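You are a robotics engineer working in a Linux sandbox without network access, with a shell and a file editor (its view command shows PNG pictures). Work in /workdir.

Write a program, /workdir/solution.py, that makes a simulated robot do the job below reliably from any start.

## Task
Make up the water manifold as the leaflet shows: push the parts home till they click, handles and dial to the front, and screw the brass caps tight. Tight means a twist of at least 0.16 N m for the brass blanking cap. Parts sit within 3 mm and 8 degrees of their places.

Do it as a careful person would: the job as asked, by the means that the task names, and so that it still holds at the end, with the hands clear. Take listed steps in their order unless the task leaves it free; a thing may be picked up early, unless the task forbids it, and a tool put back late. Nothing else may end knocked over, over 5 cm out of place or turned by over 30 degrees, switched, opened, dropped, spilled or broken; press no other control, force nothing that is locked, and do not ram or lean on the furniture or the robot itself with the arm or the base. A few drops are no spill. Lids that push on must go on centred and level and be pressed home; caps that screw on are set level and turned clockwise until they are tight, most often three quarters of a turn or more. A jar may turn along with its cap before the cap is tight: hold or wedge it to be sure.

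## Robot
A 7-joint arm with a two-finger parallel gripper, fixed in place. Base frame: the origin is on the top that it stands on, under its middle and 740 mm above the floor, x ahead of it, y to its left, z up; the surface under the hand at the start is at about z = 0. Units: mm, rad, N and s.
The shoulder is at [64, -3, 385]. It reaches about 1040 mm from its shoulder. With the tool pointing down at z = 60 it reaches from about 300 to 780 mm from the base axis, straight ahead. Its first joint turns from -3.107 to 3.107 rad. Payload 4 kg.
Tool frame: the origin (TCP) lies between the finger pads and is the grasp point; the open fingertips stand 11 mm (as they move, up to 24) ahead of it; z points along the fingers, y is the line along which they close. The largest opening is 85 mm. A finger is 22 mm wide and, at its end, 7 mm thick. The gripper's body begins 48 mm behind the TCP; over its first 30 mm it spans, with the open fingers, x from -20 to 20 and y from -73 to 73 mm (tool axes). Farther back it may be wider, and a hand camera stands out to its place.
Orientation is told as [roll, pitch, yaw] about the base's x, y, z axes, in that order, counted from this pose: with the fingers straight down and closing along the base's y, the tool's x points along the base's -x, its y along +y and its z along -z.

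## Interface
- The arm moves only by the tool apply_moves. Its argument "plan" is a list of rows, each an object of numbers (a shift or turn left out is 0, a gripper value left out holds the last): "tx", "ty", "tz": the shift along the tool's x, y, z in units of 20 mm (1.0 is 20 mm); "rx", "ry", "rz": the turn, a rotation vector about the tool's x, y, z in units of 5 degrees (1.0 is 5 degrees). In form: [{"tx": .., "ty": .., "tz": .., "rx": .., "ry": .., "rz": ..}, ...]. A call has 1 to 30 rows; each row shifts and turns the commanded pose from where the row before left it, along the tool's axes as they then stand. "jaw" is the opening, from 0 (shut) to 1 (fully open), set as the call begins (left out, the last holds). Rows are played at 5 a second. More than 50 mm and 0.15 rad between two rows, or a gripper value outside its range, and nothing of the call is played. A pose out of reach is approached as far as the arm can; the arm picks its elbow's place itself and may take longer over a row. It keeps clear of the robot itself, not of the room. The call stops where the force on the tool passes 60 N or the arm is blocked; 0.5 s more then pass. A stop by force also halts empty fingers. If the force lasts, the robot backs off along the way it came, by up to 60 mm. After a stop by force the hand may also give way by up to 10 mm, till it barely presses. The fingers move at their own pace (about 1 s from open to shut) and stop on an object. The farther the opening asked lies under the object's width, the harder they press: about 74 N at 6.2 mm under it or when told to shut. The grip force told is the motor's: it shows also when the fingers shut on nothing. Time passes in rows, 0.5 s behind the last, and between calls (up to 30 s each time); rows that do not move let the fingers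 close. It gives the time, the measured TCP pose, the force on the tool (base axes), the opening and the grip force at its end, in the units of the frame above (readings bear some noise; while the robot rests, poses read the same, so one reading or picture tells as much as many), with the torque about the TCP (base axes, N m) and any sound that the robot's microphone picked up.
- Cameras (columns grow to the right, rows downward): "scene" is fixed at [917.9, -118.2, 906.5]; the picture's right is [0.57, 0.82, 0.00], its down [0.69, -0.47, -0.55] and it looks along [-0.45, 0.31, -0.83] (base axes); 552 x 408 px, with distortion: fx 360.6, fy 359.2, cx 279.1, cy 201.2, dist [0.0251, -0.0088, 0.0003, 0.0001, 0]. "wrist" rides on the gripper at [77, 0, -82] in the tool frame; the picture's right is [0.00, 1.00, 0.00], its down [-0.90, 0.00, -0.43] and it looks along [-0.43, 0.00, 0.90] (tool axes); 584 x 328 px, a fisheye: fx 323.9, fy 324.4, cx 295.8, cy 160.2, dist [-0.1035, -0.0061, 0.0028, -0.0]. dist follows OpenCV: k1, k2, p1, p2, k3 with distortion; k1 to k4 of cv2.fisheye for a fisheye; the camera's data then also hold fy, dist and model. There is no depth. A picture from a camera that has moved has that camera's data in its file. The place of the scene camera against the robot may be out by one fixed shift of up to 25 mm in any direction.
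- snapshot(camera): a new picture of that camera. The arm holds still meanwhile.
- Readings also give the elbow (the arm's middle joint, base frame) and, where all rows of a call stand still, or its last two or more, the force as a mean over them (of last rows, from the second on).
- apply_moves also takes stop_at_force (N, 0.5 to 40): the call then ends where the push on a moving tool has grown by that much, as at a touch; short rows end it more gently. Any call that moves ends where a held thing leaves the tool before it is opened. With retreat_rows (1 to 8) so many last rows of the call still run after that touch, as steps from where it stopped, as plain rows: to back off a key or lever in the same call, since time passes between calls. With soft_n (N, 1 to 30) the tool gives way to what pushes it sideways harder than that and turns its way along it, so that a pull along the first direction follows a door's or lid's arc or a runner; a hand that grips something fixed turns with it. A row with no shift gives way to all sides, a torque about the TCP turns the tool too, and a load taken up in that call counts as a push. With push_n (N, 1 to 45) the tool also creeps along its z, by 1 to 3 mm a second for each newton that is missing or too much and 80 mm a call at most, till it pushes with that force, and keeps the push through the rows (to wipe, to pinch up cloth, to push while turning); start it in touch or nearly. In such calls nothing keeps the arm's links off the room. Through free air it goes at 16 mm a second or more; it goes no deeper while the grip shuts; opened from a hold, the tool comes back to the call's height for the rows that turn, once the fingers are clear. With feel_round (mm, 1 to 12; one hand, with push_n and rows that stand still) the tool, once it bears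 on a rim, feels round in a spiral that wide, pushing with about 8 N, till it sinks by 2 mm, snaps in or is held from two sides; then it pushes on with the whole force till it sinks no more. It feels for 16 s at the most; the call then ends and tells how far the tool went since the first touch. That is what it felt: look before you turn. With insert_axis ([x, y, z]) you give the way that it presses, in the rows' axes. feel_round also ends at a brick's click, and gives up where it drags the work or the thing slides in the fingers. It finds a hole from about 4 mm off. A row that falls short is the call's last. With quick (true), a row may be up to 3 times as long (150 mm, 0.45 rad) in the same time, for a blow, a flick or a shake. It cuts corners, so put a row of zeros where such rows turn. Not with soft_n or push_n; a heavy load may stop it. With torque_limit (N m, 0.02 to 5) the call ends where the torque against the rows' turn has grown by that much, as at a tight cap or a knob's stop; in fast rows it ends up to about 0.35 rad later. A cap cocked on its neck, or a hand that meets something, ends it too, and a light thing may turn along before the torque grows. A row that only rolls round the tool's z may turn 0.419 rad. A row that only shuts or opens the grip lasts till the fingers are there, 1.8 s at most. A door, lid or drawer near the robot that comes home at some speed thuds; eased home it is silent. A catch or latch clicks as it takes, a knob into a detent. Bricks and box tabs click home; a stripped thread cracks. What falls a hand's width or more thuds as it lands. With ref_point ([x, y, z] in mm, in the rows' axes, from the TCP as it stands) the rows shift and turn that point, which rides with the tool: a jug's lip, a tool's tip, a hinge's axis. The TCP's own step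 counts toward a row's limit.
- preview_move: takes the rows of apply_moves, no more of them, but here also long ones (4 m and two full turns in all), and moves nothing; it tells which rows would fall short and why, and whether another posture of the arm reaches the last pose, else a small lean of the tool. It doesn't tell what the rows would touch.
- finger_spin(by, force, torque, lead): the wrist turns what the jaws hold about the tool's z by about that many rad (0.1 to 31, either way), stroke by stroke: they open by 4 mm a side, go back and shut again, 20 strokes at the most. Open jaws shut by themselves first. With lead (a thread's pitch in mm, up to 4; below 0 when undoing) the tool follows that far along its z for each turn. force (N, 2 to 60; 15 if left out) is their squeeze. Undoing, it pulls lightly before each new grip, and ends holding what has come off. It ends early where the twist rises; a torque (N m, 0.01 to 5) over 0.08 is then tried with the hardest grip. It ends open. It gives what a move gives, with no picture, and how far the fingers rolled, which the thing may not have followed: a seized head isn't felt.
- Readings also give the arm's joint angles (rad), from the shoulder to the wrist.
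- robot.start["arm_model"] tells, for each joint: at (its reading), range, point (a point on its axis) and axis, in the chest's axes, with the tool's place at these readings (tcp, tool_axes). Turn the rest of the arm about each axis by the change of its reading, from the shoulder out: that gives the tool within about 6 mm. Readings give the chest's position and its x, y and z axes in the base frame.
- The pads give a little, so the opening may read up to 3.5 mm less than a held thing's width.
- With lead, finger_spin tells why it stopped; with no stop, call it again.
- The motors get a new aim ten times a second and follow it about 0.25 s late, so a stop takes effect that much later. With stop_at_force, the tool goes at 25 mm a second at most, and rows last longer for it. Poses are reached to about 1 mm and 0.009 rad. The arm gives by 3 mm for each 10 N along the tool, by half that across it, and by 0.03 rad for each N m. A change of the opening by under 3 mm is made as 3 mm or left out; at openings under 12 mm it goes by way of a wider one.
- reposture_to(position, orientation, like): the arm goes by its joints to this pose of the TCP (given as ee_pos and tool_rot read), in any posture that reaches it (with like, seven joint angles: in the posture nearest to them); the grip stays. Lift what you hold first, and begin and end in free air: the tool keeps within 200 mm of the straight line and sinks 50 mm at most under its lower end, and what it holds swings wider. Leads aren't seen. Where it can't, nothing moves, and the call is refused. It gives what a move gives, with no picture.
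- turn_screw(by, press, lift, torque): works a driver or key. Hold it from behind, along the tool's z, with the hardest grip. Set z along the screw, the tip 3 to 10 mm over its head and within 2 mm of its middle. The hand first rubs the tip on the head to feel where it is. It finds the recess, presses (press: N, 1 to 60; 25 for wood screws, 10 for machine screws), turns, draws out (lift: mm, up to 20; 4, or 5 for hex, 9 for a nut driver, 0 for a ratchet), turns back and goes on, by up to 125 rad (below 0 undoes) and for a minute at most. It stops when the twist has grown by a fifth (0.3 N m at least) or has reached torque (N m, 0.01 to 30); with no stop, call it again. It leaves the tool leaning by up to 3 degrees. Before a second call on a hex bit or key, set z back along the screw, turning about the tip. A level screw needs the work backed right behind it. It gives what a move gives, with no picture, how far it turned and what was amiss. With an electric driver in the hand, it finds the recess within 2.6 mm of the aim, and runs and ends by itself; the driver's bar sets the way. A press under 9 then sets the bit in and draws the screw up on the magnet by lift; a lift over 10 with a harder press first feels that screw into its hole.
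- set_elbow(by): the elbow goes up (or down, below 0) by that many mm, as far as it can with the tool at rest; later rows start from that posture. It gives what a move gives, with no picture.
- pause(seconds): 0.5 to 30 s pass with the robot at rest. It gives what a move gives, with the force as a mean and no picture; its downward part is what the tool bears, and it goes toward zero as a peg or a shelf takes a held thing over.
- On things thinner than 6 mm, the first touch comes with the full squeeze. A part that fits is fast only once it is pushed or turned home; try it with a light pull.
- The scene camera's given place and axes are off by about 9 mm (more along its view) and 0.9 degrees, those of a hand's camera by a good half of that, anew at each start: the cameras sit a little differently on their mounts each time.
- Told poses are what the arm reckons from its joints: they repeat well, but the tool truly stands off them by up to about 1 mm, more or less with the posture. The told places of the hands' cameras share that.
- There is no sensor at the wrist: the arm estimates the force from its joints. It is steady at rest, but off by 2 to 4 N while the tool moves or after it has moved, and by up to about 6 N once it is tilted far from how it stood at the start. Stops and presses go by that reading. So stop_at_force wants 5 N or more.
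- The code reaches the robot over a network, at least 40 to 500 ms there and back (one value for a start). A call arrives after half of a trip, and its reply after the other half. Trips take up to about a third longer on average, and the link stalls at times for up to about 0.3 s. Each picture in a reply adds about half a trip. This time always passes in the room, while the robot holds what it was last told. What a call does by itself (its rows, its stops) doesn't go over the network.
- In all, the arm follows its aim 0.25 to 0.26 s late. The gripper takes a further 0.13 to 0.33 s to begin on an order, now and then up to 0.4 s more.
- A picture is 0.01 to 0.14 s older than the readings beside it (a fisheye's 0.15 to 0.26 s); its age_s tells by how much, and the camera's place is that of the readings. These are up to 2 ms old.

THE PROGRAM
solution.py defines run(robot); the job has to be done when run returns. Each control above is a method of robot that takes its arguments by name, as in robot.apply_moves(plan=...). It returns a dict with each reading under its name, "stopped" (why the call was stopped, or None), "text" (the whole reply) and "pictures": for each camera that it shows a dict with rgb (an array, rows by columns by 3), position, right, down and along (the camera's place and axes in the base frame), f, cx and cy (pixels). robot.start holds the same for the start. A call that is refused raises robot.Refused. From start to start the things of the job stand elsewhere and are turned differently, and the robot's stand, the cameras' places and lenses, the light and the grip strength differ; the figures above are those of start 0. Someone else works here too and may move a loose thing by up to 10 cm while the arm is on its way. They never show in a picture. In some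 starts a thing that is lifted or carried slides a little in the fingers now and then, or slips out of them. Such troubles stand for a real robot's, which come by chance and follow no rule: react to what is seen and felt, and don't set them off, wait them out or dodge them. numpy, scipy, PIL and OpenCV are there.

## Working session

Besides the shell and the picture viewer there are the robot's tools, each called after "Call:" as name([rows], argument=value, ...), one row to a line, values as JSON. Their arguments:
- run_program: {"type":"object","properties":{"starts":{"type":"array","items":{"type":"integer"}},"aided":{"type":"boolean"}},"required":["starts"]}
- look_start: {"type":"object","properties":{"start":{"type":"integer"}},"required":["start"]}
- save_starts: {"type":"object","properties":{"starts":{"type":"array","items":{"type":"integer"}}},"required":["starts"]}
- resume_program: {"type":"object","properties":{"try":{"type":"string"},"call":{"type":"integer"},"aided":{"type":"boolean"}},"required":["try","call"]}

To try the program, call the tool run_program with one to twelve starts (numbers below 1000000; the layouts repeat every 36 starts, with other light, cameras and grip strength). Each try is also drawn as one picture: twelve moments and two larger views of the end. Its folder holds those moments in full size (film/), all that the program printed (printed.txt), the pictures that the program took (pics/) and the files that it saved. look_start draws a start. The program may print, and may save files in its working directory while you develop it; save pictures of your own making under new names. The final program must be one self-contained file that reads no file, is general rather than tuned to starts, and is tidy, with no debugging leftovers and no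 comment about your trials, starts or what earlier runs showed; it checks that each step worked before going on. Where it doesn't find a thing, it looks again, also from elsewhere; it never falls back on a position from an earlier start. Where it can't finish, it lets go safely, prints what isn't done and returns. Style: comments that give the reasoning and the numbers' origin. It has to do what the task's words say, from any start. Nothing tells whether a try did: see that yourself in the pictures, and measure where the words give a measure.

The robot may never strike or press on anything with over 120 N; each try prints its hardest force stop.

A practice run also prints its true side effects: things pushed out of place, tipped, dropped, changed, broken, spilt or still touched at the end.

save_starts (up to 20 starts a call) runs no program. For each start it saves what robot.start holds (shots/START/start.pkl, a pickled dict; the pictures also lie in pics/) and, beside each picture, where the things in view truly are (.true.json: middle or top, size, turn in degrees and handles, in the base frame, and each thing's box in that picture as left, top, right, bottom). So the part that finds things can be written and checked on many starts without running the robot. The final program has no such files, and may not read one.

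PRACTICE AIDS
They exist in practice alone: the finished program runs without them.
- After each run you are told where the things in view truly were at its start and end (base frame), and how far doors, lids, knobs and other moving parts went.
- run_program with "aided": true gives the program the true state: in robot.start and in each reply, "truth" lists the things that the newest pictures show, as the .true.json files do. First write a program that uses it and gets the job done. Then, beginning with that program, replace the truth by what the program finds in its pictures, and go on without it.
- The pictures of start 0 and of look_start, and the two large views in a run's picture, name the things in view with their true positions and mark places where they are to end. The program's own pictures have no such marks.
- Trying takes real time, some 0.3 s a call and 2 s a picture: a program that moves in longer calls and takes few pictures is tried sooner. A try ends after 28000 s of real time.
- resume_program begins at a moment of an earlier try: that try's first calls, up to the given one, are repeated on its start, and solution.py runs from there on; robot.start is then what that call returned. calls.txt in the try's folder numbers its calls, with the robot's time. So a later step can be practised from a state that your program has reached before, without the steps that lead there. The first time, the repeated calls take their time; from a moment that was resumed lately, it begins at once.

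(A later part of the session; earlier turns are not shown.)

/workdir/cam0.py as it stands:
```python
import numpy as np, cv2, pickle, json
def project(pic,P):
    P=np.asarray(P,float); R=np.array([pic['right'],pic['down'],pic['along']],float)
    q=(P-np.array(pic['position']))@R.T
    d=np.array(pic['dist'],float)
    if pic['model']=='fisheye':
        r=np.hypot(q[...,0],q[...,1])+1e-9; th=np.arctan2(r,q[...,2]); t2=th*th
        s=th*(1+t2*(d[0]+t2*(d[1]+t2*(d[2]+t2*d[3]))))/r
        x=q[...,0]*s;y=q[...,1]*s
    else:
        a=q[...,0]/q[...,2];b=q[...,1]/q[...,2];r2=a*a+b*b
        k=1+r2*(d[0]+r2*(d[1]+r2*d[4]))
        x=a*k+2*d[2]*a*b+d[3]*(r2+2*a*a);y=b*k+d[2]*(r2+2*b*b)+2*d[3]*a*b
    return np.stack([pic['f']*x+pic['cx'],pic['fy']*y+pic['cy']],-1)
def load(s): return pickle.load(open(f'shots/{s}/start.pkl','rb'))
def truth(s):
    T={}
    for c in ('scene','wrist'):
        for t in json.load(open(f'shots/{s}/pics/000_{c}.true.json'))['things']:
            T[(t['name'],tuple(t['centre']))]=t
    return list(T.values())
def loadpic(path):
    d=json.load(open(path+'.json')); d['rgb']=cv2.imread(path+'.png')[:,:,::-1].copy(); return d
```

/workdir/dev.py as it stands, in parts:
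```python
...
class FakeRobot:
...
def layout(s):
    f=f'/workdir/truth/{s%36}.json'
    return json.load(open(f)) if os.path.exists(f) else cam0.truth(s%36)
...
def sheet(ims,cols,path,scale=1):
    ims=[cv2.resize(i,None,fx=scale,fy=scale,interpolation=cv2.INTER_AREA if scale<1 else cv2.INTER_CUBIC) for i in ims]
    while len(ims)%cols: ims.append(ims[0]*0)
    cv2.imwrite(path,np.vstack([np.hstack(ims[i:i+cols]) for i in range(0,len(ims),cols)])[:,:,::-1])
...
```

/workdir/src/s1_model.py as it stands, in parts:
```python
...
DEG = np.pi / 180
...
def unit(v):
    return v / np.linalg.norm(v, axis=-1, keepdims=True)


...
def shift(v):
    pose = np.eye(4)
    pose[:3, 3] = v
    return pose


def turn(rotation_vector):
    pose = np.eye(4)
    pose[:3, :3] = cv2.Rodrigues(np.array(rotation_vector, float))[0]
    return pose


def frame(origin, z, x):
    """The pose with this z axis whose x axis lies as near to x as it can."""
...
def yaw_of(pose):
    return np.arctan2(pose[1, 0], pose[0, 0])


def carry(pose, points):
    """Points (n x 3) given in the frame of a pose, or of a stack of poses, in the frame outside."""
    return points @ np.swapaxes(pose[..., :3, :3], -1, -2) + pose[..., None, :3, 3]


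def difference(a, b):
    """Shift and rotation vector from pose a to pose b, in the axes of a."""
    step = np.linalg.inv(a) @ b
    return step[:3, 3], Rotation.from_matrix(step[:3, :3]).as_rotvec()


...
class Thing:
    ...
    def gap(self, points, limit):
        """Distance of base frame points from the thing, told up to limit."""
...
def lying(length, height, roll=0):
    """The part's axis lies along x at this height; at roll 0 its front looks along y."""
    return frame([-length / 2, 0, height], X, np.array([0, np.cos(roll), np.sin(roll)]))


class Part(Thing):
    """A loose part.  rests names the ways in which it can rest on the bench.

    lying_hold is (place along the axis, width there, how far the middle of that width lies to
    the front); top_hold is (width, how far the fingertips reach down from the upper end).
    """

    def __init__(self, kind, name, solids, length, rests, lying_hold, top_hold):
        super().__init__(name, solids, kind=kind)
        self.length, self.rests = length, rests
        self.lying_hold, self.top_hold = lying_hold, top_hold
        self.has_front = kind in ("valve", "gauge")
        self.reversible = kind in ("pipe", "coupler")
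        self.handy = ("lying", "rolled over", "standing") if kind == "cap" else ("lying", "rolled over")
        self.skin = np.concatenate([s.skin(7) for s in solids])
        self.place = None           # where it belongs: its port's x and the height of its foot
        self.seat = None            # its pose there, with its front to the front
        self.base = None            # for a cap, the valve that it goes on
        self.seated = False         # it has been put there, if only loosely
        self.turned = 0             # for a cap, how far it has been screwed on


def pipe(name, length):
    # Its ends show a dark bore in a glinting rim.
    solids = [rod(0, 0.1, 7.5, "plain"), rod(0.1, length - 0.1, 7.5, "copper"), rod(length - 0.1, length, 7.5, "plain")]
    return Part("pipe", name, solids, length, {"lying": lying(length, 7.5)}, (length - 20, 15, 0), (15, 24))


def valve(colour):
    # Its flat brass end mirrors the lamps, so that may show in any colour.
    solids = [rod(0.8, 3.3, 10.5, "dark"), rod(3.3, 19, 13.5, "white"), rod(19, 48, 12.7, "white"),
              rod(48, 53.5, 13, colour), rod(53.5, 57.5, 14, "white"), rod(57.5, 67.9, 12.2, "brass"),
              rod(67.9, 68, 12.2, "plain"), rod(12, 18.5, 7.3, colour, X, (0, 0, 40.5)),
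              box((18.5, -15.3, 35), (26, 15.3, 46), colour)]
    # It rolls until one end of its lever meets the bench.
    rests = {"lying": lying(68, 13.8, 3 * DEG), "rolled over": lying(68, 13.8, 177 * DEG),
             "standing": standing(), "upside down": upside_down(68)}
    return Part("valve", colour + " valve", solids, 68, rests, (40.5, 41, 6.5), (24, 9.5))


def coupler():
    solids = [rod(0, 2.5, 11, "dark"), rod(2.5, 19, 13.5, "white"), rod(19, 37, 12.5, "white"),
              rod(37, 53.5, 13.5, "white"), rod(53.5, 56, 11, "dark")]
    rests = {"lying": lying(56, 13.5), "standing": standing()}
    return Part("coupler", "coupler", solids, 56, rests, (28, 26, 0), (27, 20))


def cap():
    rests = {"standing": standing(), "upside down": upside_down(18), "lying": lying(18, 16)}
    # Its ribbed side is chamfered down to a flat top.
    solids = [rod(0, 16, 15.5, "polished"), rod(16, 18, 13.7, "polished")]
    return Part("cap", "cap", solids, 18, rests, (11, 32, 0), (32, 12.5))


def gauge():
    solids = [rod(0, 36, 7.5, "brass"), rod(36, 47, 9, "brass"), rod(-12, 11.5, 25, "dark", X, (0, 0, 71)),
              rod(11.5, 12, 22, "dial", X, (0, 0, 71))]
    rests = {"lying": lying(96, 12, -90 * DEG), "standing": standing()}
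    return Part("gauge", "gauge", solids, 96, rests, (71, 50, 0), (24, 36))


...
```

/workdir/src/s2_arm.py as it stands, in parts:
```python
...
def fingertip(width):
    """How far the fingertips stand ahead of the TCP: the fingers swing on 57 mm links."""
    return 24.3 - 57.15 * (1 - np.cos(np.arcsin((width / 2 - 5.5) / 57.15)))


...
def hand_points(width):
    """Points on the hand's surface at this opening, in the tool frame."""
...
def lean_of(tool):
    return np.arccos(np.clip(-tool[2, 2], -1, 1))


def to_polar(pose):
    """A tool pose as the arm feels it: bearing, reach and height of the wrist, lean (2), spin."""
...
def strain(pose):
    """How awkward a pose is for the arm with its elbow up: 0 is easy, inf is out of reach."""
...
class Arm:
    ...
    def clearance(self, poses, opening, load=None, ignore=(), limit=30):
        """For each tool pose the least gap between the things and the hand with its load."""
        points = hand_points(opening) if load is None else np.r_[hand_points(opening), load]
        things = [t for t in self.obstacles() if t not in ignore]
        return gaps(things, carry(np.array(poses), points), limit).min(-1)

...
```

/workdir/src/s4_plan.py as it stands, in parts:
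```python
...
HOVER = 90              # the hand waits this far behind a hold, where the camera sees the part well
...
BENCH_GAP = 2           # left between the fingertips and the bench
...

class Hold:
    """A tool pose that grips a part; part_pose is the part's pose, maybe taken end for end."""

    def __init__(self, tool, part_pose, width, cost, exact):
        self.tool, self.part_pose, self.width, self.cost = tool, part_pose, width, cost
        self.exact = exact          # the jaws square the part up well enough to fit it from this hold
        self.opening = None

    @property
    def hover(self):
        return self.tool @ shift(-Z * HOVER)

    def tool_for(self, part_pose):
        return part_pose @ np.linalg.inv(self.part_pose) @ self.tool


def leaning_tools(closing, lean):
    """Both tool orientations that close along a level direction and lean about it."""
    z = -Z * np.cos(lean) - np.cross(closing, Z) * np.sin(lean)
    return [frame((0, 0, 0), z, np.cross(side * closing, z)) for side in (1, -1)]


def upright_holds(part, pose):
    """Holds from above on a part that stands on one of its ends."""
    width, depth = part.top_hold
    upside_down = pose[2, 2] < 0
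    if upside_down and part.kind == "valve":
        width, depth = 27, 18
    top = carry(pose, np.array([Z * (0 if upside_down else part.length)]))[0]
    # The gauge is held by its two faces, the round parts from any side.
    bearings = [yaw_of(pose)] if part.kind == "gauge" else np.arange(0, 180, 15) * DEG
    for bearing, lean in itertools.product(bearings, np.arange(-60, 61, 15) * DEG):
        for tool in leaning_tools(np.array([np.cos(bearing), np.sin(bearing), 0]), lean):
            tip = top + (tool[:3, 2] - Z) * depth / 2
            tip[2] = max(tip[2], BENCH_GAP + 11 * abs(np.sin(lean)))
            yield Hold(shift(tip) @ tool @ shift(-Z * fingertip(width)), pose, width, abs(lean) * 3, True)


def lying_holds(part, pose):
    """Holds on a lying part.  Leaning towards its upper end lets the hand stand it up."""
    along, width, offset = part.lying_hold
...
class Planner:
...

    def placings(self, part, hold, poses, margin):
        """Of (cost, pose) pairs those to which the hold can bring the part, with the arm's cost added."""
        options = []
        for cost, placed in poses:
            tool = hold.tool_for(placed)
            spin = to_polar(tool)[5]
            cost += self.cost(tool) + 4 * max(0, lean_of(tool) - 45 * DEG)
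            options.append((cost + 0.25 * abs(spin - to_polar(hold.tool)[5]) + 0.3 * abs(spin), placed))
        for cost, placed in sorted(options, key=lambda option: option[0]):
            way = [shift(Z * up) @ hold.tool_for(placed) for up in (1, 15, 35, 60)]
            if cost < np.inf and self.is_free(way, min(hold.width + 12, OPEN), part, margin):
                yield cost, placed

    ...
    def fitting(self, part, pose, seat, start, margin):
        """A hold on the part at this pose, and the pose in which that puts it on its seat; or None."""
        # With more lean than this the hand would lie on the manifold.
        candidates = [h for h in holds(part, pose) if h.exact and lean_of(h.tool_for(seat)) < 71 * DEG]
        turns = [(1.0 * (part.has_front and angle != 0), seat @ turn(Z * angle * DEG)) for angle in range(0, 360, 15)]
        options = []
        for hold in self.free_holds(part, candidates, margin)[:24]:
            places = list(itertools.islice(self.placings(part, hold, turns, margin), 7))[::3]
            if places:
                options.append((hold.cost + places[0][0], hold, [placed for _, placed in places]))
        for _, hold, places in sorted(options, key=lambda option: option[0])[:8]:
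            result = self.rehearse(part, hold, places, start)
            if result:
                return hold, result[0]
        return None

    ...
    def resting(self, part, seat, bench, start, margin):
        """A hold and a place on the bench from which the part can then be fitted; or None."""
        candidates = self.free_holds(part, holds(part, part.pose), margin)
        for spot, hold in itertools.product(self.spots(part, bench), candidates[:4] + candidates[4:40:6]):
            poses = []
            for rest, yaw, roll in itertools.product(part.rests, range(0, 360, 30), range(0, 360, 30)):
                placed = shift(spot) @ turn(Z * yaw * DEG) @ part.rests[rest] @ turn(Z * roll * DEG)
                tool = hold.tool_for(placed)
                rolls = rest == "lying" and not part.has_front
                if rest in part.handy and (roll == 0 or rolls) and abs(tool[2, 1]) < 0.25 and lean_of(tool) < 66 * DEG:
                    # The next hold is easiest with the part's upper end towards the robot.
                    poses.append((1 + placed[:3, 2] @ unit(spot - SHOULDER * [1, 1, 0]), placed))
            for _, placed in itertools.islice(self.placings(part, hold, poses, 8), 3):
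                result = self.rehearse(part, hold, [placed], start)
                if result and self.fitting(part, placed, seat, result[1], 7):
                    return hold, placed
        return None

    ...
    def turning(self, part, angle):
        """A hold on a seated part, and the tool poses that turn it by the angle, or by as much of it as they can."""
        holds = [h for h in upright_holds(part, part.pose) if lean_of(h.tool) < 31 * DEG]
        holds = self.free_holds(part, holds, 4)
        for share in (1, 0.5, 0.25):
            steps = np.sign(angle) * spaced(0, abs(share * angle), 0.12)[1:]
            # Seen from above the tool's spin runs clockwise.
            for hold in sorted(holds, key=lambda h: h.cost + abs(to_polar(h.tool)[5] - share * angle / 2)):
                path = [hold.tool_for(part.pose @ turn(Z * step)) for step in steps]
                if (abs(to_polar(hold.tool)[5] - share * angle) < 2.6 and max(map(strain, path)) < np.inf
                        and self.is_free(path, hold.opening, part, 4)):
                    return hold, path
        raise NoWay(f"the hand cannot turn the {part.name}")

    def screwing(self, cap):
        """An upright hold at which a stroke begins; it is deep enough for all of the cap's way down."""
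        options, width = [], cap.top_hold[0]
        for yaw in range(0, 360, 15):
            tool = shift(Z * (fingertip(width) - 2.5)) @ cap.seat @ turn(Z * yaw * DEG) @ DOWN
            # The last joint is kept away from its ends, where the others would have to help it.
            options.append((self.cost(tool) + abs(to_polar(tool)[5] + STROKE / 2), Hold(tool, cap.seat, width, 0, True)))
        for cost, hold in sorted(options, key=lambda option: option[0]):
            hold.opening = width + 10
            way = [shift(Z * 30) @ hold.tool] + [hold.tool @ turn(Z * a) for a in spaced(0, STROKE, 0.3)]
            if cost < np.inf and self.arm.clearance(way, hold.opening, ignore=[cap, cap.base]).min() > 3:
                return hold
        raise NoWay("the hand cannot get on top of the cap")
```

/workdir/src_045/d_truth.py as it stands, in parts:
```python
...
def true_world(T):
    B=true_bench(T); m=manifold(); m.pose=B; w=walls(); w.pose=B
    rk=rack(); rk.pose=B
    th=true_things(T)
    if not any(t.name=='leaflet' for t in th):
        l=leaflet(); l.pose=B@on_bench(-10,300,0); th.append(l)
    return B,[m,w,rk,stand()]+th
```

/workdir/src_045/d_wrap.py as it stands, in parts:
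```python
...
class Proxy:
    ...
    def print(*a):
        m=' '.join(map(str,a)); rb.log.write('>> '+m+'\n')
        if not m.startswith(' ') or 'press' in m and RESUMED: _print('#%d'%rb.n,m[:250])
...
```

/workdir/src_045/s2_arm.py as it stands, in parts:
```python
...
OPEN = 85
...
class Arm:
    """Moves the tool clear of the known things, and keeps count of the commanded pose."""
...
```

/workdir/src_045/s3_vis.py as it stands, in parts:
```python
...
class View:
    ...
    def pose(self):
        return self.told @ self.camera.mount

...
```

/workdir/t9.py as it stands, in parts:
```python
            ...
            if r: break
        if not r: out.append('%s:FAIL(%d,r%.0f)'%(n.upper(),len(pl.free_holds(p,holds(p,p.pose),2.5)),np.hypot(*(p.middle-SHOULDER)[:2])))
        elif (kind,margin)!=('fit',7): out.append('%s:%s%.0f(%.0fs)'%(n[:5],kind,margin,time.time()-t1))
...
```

View /workdir/v/a.png

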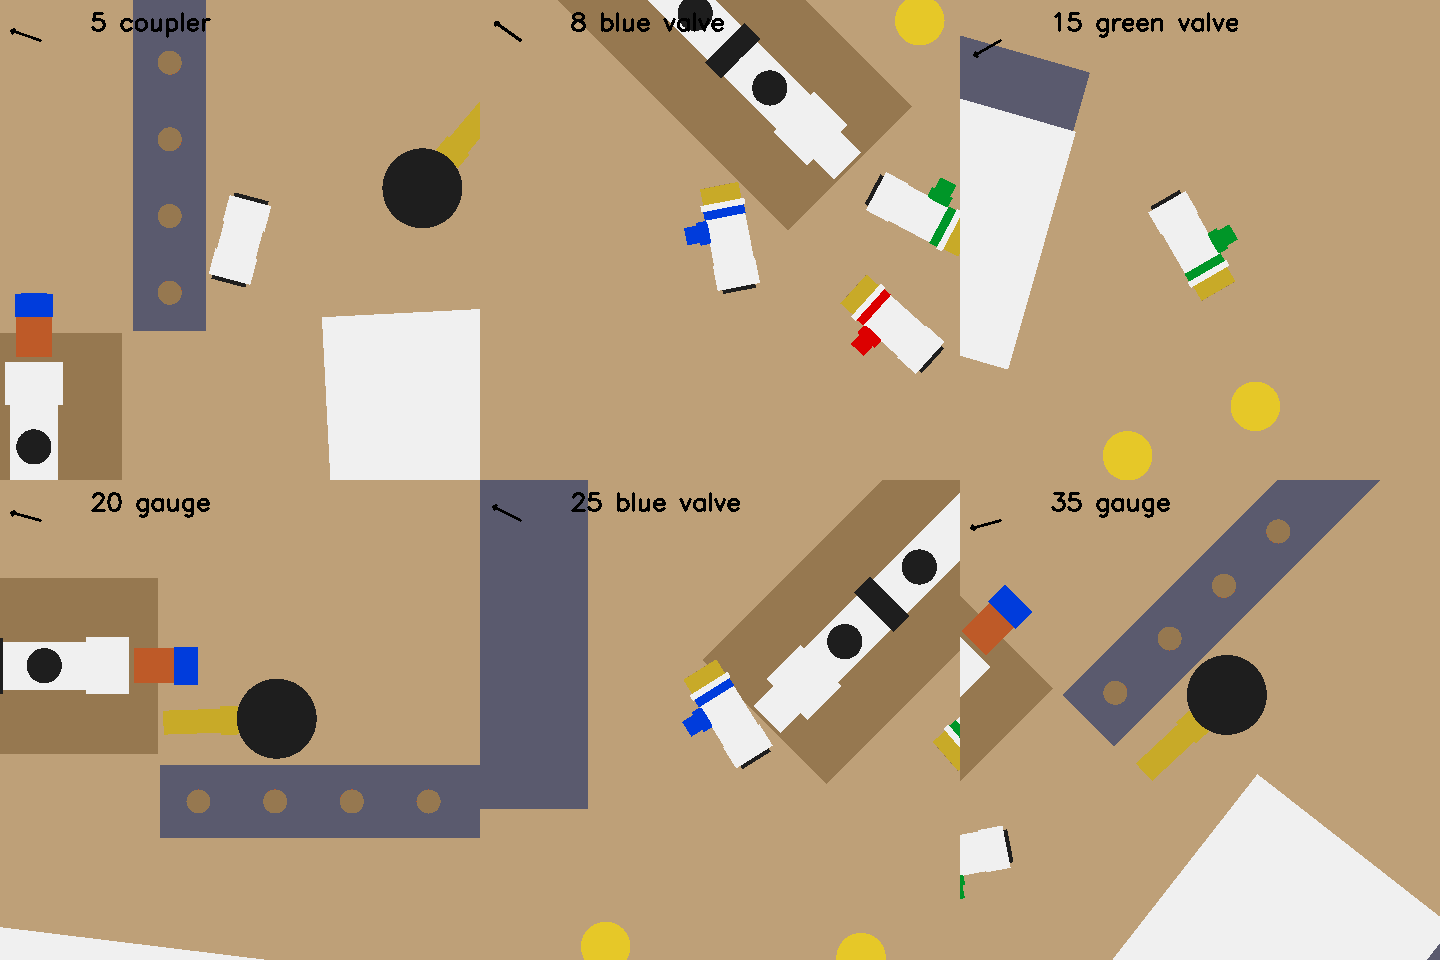

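```bash
cd /workdir; export OMP_NUM_THREADS=1 OPENBLAS_NUM_THREADS=1; python - <<'E'
p='/workdir/src/s1_model.py'; s=open(p).read()
def rep(a,b):
    global s
    assert a in s,a
    s=s.replace(a,b)
rep('''    lying_hold is (place along the axis, width there, how far the middle of that width lies to
    the front); top_hold is (width, how far the fingertips reach down from the upper end).
''','''    pinches tell where it can be held across while it lies, the best place first, as (place along
    the axis, width there, how far the middle of that width lies to the front).  top_hold is (width,
    how far the fingertips reach down from the upper end).
''')
rep("rests, lying_hold, top_hold):","rests, pinches, top_hold):")
rep("self.lying_hold, self.top_hold = lying_hold, top_hold","self.pinches, self.top_hold = pinches, top_hold")
rep('''    return Part("pipe", name, solids, length, {"lying": lying(length, 7.5)}, (length - 20, 15, 0), (15, 24))''',
'''    pinches = [(length - 20, 15, 0), (length / 2, 15, 0), (length - 2, 15, 0)]
    return Part("pipe", name, solids, length, {"lying": lying(length, 7.5)}, pinches, (15, 24))''')
rep("rests, (40.5, 41, 6.5), (24, 9.5))","rests, [(40.5, 41, 6.5), (18, 27, 0), (5, 27, 0), (62, 28, 0)], (24, 9.5))")
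rep("rests, (28, 26, 0), (27, 20))","rests, [(28, 26, 0), (42, 27, 0), (53, 27, 0)], (27, 20))")
rep("rests, (11, 32, 0), (32, 12.5))","rests, [(11, 32, 0)], (32, 12.5))")
rep("rests, (71, 50, 0), (24, 36))","rests, [(71, 50, 0), (23, 15, 0), (12, 15, 0), (3, 15, 0)], (24, 36))")
open(p,'w').write(s)
p='/workdir/src/s4_plan.py'; s=open(p).read()
a=s.index("class Hold:"); b=s.index("    def placings(")
s=s[:a]+'''class Hold:
    """A tool pose that grips a part; part_pose is the part's pose, maybe taken end for end."""

    def __init__(self, tool, part_pose, width, cost=0):
        self.tool, self.part_pose, self.width, self.cost = tool, part_pose, width, cost
        self.opening = None

    @property
    def hover(self):
        return self.tool @ shift(-Z * HOVER)

    def tool_for(self, part_pose):
        return part_pose @ np.linalg.inv(self.part_pose) @ self.tool


def leaning_tools(closing, lean):
    """Both tool orientations that close along a direction and lean about it."""
    level = unit(np.cross(closing, Z))
    z = np.cross(closing, level) * np.cos(lean) - level * np.sin(lean)
    return [frame((0, 0, 0), z, np.cross(side * closing, z)) for side in (1, -1)]


def upright_holds(part, pose):
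    """Holds from above on a part that stands on one of its ends."""
    width, depth = part.top_hold
    upside_down = pose[2, 2] < 0
    if upside_down and part.kind == "valve":
        width, depth = 27, 18
    top = carry(pose, np.array([Z * (0 if upside_down else part.length)]))[0]
    # The gauge is held by its two faces, the round parts from any side.
    bearings = [yaw_of(pose)] if part.kind == "gauge" else np.arange(0, 180, 15) * DEG
    for bearing, lean in itertools.product(bearings, np.arange(-60, 61, 15) * DEG):
        for tool in leaning_tools(np.array([np.cos(bearing), np.sin(bearing), 0]), lean):
            tip = top + (tool[:3, 2] - Z) * depth / 2
            tip[2] = max(tip[2], top[2] - part.length + BENCH_GAP + 1 + 11 * abs(np.sin(lean)))
            yield Hold(shift(tip) @ tool @ shift(-Z * fingertip(width)), pose, width, abs(lean) * 3)


def pinch(part, pose, middle, closing, width, leans, cost=0, deep=True):
    """Holds round a point of a lying part.  The fingertips go down to what it lies on, or only 4 mm past the point."""
    ground = max(carry(pose, part.skin)[:, 2].min(), 0) + BENCH_GAP + 4 * (part.kind == "cap")
    for lean in np.array(leans) * DEG:
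        for tool in leaning_tools(closing, lean):
            # With the pads' ends at the point, their lowest corner would stand this far above the ground.
            room = middle[2] - 11 * abs(tool[2, 0]) - (width / 2 + 13) * abs(closing[2]) - ground
            down = unit(closing * closing[2] - Z)
            tip = middle + 11 * (tool[:3, 2] - down * (down @ tool[:3, 2]))
            tip += down * (room / -down[2] if deep else 4 - 11 * abs(np.sin(lean)))
            if deep or room > 4 - 11 * abs(np.sin(lean)):
                yield Hold(shift(tip) @ tool @ shift(-Z * fingertip(width)), pose, width,
                           cost + 4 * max(0, abs(lean) - 50 * DEG))


def lying_holds(part, pose, loose):
    """Holds on a lying part.  Leaning towards its upper end lets the hand stand it up."""
    axis = unit(pose[:3, 2] * [1, 1, 0])
    across = np.cross(Z, axis)
    places = [(pose[:3, 3] + axis * along + across * offset * np.sign(across @ pose[:3, 0]), width, offset)
              for along, width, offset in part.pinches]
    yield from pinch(part, pose, places[0][0], across, places[0][1], range(-60, 61, 5))
    if not loose:
        return
    # What lies against a fixture may still be had near one end, by a shallow grip, by a hand that
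    # tilts so that one finger stays above the fixture, or from end to end.
    leans = range(-60, 61, 15)
    for i, (middle, width, offset) in enumerate(places):
        is_round = width < 35
        for tilt in (0, -12, 12, -24, 24) if is_round else (0,):
            closing = turn(axis * tilt * DEG)[:3, :3] @ across
            cost = 0.3 + 0.4 * i + abs(tilt) / 20
            yield from pinch(part, pose, middle, closing, width, leans, cost + 0.5, deep=False)
            if i and not tilt:
                yield from pinch(part, pose, middle, closing, width, leans, cost)
    if part.kind == "gauge":
        for angle in (-50, -25, 25, 50):
            yield from pinch(part, pose, places[0][0], turn(Z * angle * DEG)[:3, :3] @ across, 50, leans, 0.5)
    elif part.length < 70:
        for side, deep in itertools.product((0, -6, 6), (True, False)):
            middle = pose[:3, 3] + axis * part.length / 2 + across * side
            yield from pinch(part, pose, middle, axis, part.length, leans, 1 + abs(side) / 10 + 0.5 * (not deep), deep)


def holds(part, pose, loose=False):
    """The holds in which the jaws square a part up for fitting; loose ones only serve to move it."""
    if abs(pose[2, 2]) > 0.5:
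        return list(upright_holds(part, pose))
    ends = [pose, pose @ upside_down(part.length)] if part.reversible else [pose]
    return [hold for end in ends for hold in lying_holds(part, end, loose)]


class Planner:
    """Chooses how to hold a part and where to take it."""

    def __init__(self, arm):
        self.arm = arm
        self.tried = []             # tool poses of the present step's earlier tries

    def cost(self, tool):
        """The arm's strain at a pose; a new try prefers other poses than those that have failed."""
        like = [difference(tool, other) for other in self.tried]
        return strain(tool) + 2 * sum(np.linalg.norm(move) < 25 and np.linalg.norm(spin) < 0.3 for move, spin in like)

    def is_free(self, tools, opening, part, margin):
        lowest = carry(np.array(tools), hand_points(opening))[..., 2].min()
        return lowest > BENCH_GAP - 1 and self.arm.clearance(tools, opening, ignore=[part], limit=margin).min() >= margin

    def free_holds(self, part, candidates, margin):
        """The holds that the hand can come down to and lift from, with cost and opening, cheapest first."""
        found = []
        for hold in candidates:
            hold.cost += max(self.cost(hold.tool), strain(hold.hover), strain(shift(Z * 40) @ hold.tool))
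            way = [hold.tool @ shift(-Z * back) for back in (0, 20, 45, HOVER)]
            way += [shift(Z * up) @ hold.tool for up in (20, 45)]
            for extra, cost in ((20, 0), (11, 1), (7, 2)):
                hold.opening = min(hold.width + extra, OPEN)
                if (hold.cost < np.inf and self.is_free(way[:1], hold.opening, part, margin)
                        and self.is_free(way[1:], hold.opening, part, margin)):
                    hold.cost += cost
                    found.append(hold)
                    break
        return sorted(found, key=lambda hold: hold.cost)

'''+s[b:]
rep("if h.exact and lean_of","if lean_of")
rep("holds(part, part.pose), margin)","holds(part, part.pose, loose=True), margin)")
rep("and abs(tool[2, 1]) < 0.25 and","and abs(tool[2, 1]) < abs(hold.tool[2, 1]) + 0.25 and")
rep("Hold(tool, cap.seat, width, 0, True)","Hold(tool, cap.seat, width)")
open(p,'w').write(s)
E
sed -i 's/holds(p,p.pose),2.5/holds(p,p.pose,True),2.5/' t9.py
(timeout 560 python t9.py 5 8 15 1 12) > o1.txt 2>&1 & timeout 550 python t9.py 20 25 35 19 31 > o2.txt 2>&1; wait; cat o1.txt o2.txt
```

```text
5 28s blue :rest7(6s) coupl:rest2(7s) gauge:rest7(5s)
8 19s blue :rest7(3s) green:rest7(2s) gauge:rest7(4s)
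15 23s blue :rest7(3s) red v:rest7(5s) GREEN VALVE:FAIL(0,r800) gauge:rest7(4s)
1 17s blue :rest7(2s) green:rest7(3s) gauge:rest7(2s)
12 42s red v:rest7(3s) green:rest7(23s) coupl:rest7(5s) gauge:rest7(2s)
20 20s blue :rest7(3s) red v:rest7(3s) GAUGE:FAIL(0,r562)
25 19s blue :rest2(3s)
35 23s blue :rest7(2s) red v:rest7(3s) green:rest7(3s) gauge:rest2(4s)
19 28s blue :rest7(6s) red v:rest7(2s) green:rest7(4s) coupl:rest7(3s) gauge:rest7(4s)
31 22s blue :rest7(2s) red v:rest7(3s) green:rest7(2s) gauge:rest7(5s)
```

```bash
cd /workdir; export OMP_NUM_THREADS=1 OPENBLAS_NUM_THREADS=1; cat > t.py <<'E'
from dev import *
import collections
for l,n in ((15,'green valve'),(20,'gauge')):
    B,W=true_world(layout(l)); p=[t for t in W if t.name==n][0]; st=cam0.load(l); arm=Arm(FakeRobot(st),lambda:W)
    res=[]
    for h in holds(p,p.pose,True):
        c=max(strain(h.tool),strain(h.hover),strain(shift(Z*40)@h.tool))
        way=[h.tool@shift(-Z*b) for b in (0,20,45,90)]+[shift(Z*u)@h.tool for u in (20,45)]
        P=carry(np.array(way),hand_points(min(h.width+7,85)))
        g={t.name:t.gap(P,10).min() for t in W if t is not p}; k=min(g,key=g.get)
        res.append((round(g[k],1),k,round(c,1),h.width,round(lean_of(h.tool)/DEG),round(np.hypot(*to_polar(h.tool)[1:3])),round(P[...,2].min(),1)))
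    print(l,len(res),sum(r[2]<np.inf for r in res))
    for r in sorted([r for r in res if r[2]<np.inf],reverse=True)[:5]: print('  ',r)
    for r in sorted([r for r in res if r[2]==np.inf and r[0]>2.5],key=lambda r:r[5])[:5]: print('  x',r)
    if l==15: 
        L=[t for t in W if t.name=='leaflet'][0]; print(L.pose[:3,3],yaw_of(L.pose)/DEG)
E
python t.py
```

```text
15 392 48
   (np.float64(2.1), 'leaflet', np.float64(1.0), 68, 15, 722, np.float64(4.1))
   (np.float64(0.0), 'leaflet', np.float64(2.8), 68, 15, 722, np.float64(4.1))
   (np.float64(-0.6), 'leaflet', np.float64(2.7), 68, 15, 721, np.float64(11.9))
   (np.float64(-0.6), 'leaflet', np.float64(1.0), 68, 15, 721, np.float64(11.9))
   (np.float64(-0.7), 'leaflet', np.float64(2.6), 68, 15, 716, np.float64(4.1))
  x (np.float64(10.0), 'manifold', inf, 28, 12, 728, np.float64(5.4))
  x (np.float64(10.0), 'manifold', inf, 27, 19, 732, np.float64(5.5))
  x (np.float64(10.0), 'manifold', inf, 27, 19, 733, np.float64(5.5))
  x (np.float64(10.0), 'manifold', inf, 28, 19, 738, np.float64(5.4))
  x (np.float64(10.0), 'manifold', inf, 28, 19, 738, np.float64(5.4))
[456. 473.   0.] -16.0
20 356 242
   (np.float64(1.5), 'manifold', np.float64(1.3), 15, 15, 620, np.float64(8.2))
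   (np.float64(1.5), 'manifold', 0.0, 15, 15, 620, np.float64(8.2))
   (np.float64(0.7), 'rack', np.float64(1.1), 15, 19, 642, np.float64(4.6))
   (np.float64(0.7), 'rack', 0.0, 15, 19, 642, np.float64(4.6))
   (np.float64(0.6), 'rack', np.float64(1.1), 15, 12, 565, np.float64(4.6))
```

```bash
cd /workdir; python - <<'E'
from dev import *
ims=[]
for l in (15,20):
    st=cam0.load(l); ims.append(cv2.resize(np.ascontiguousarray(st['pictures']['scene']['rgb']),(772,571),interpolation=cv2.INTER_CUBIC))
sheet(ims,2,'v/a.png')
E
```

```text
(no output)
```

View /workdir/v/a.png

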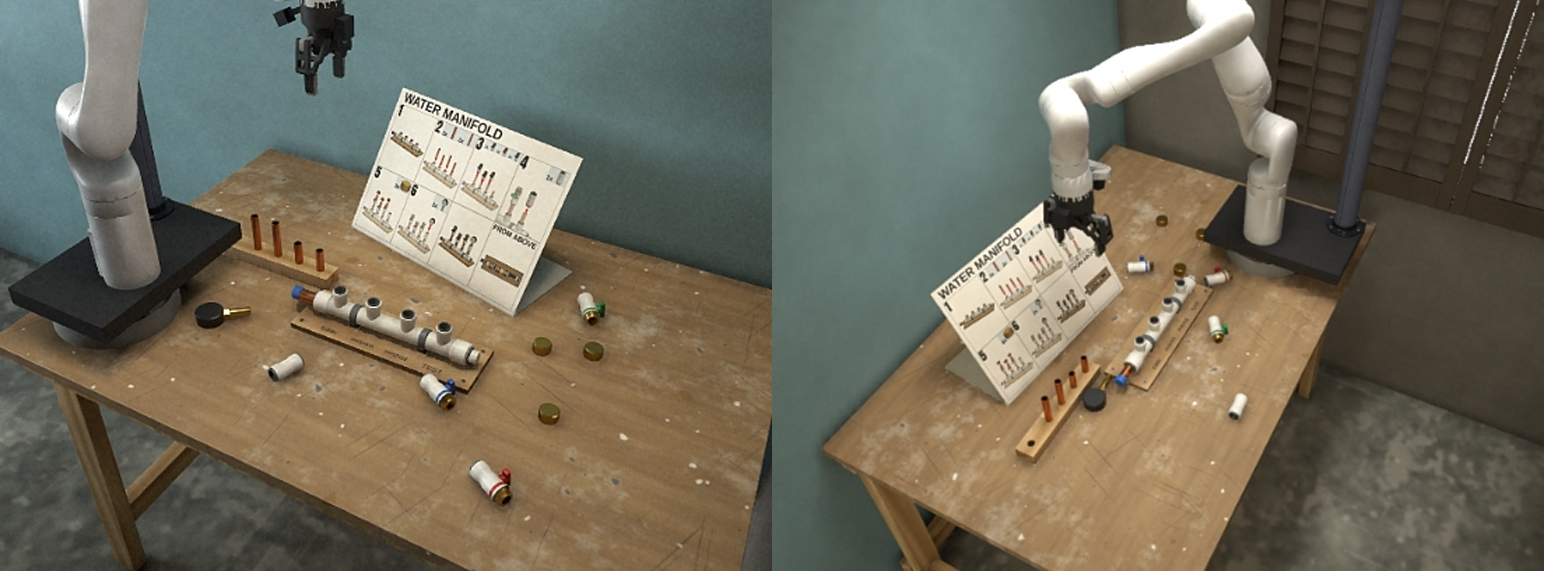

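```bash
cd /workdir && wc -l src/*.py && cat mk.sh
```

```text
    52 src/d_gather.py
    31 src/d_proxy.py
    32 src/d_truth.py
    42 src/d_wrap.py
   360 src/s1_model.py
   351 src/s2_arm.py
   377 src/s3_vis.py
   242 src/s3b_scene.py
   255 src/s4_plan.py
   341 src/s5_job.py
  2083 total
#!/bin/sh
cd /workdir && cat src/s1_model.py src/s2_arm.py src/s3_vis.py src/s3b_scene.py src/s4_plan.py src/s5_job.py $1 > solution.py && python -m py_compile solution.py && (python -m pyflakes solution.py 2>/dev/null | head; wc -l solution.py)
```

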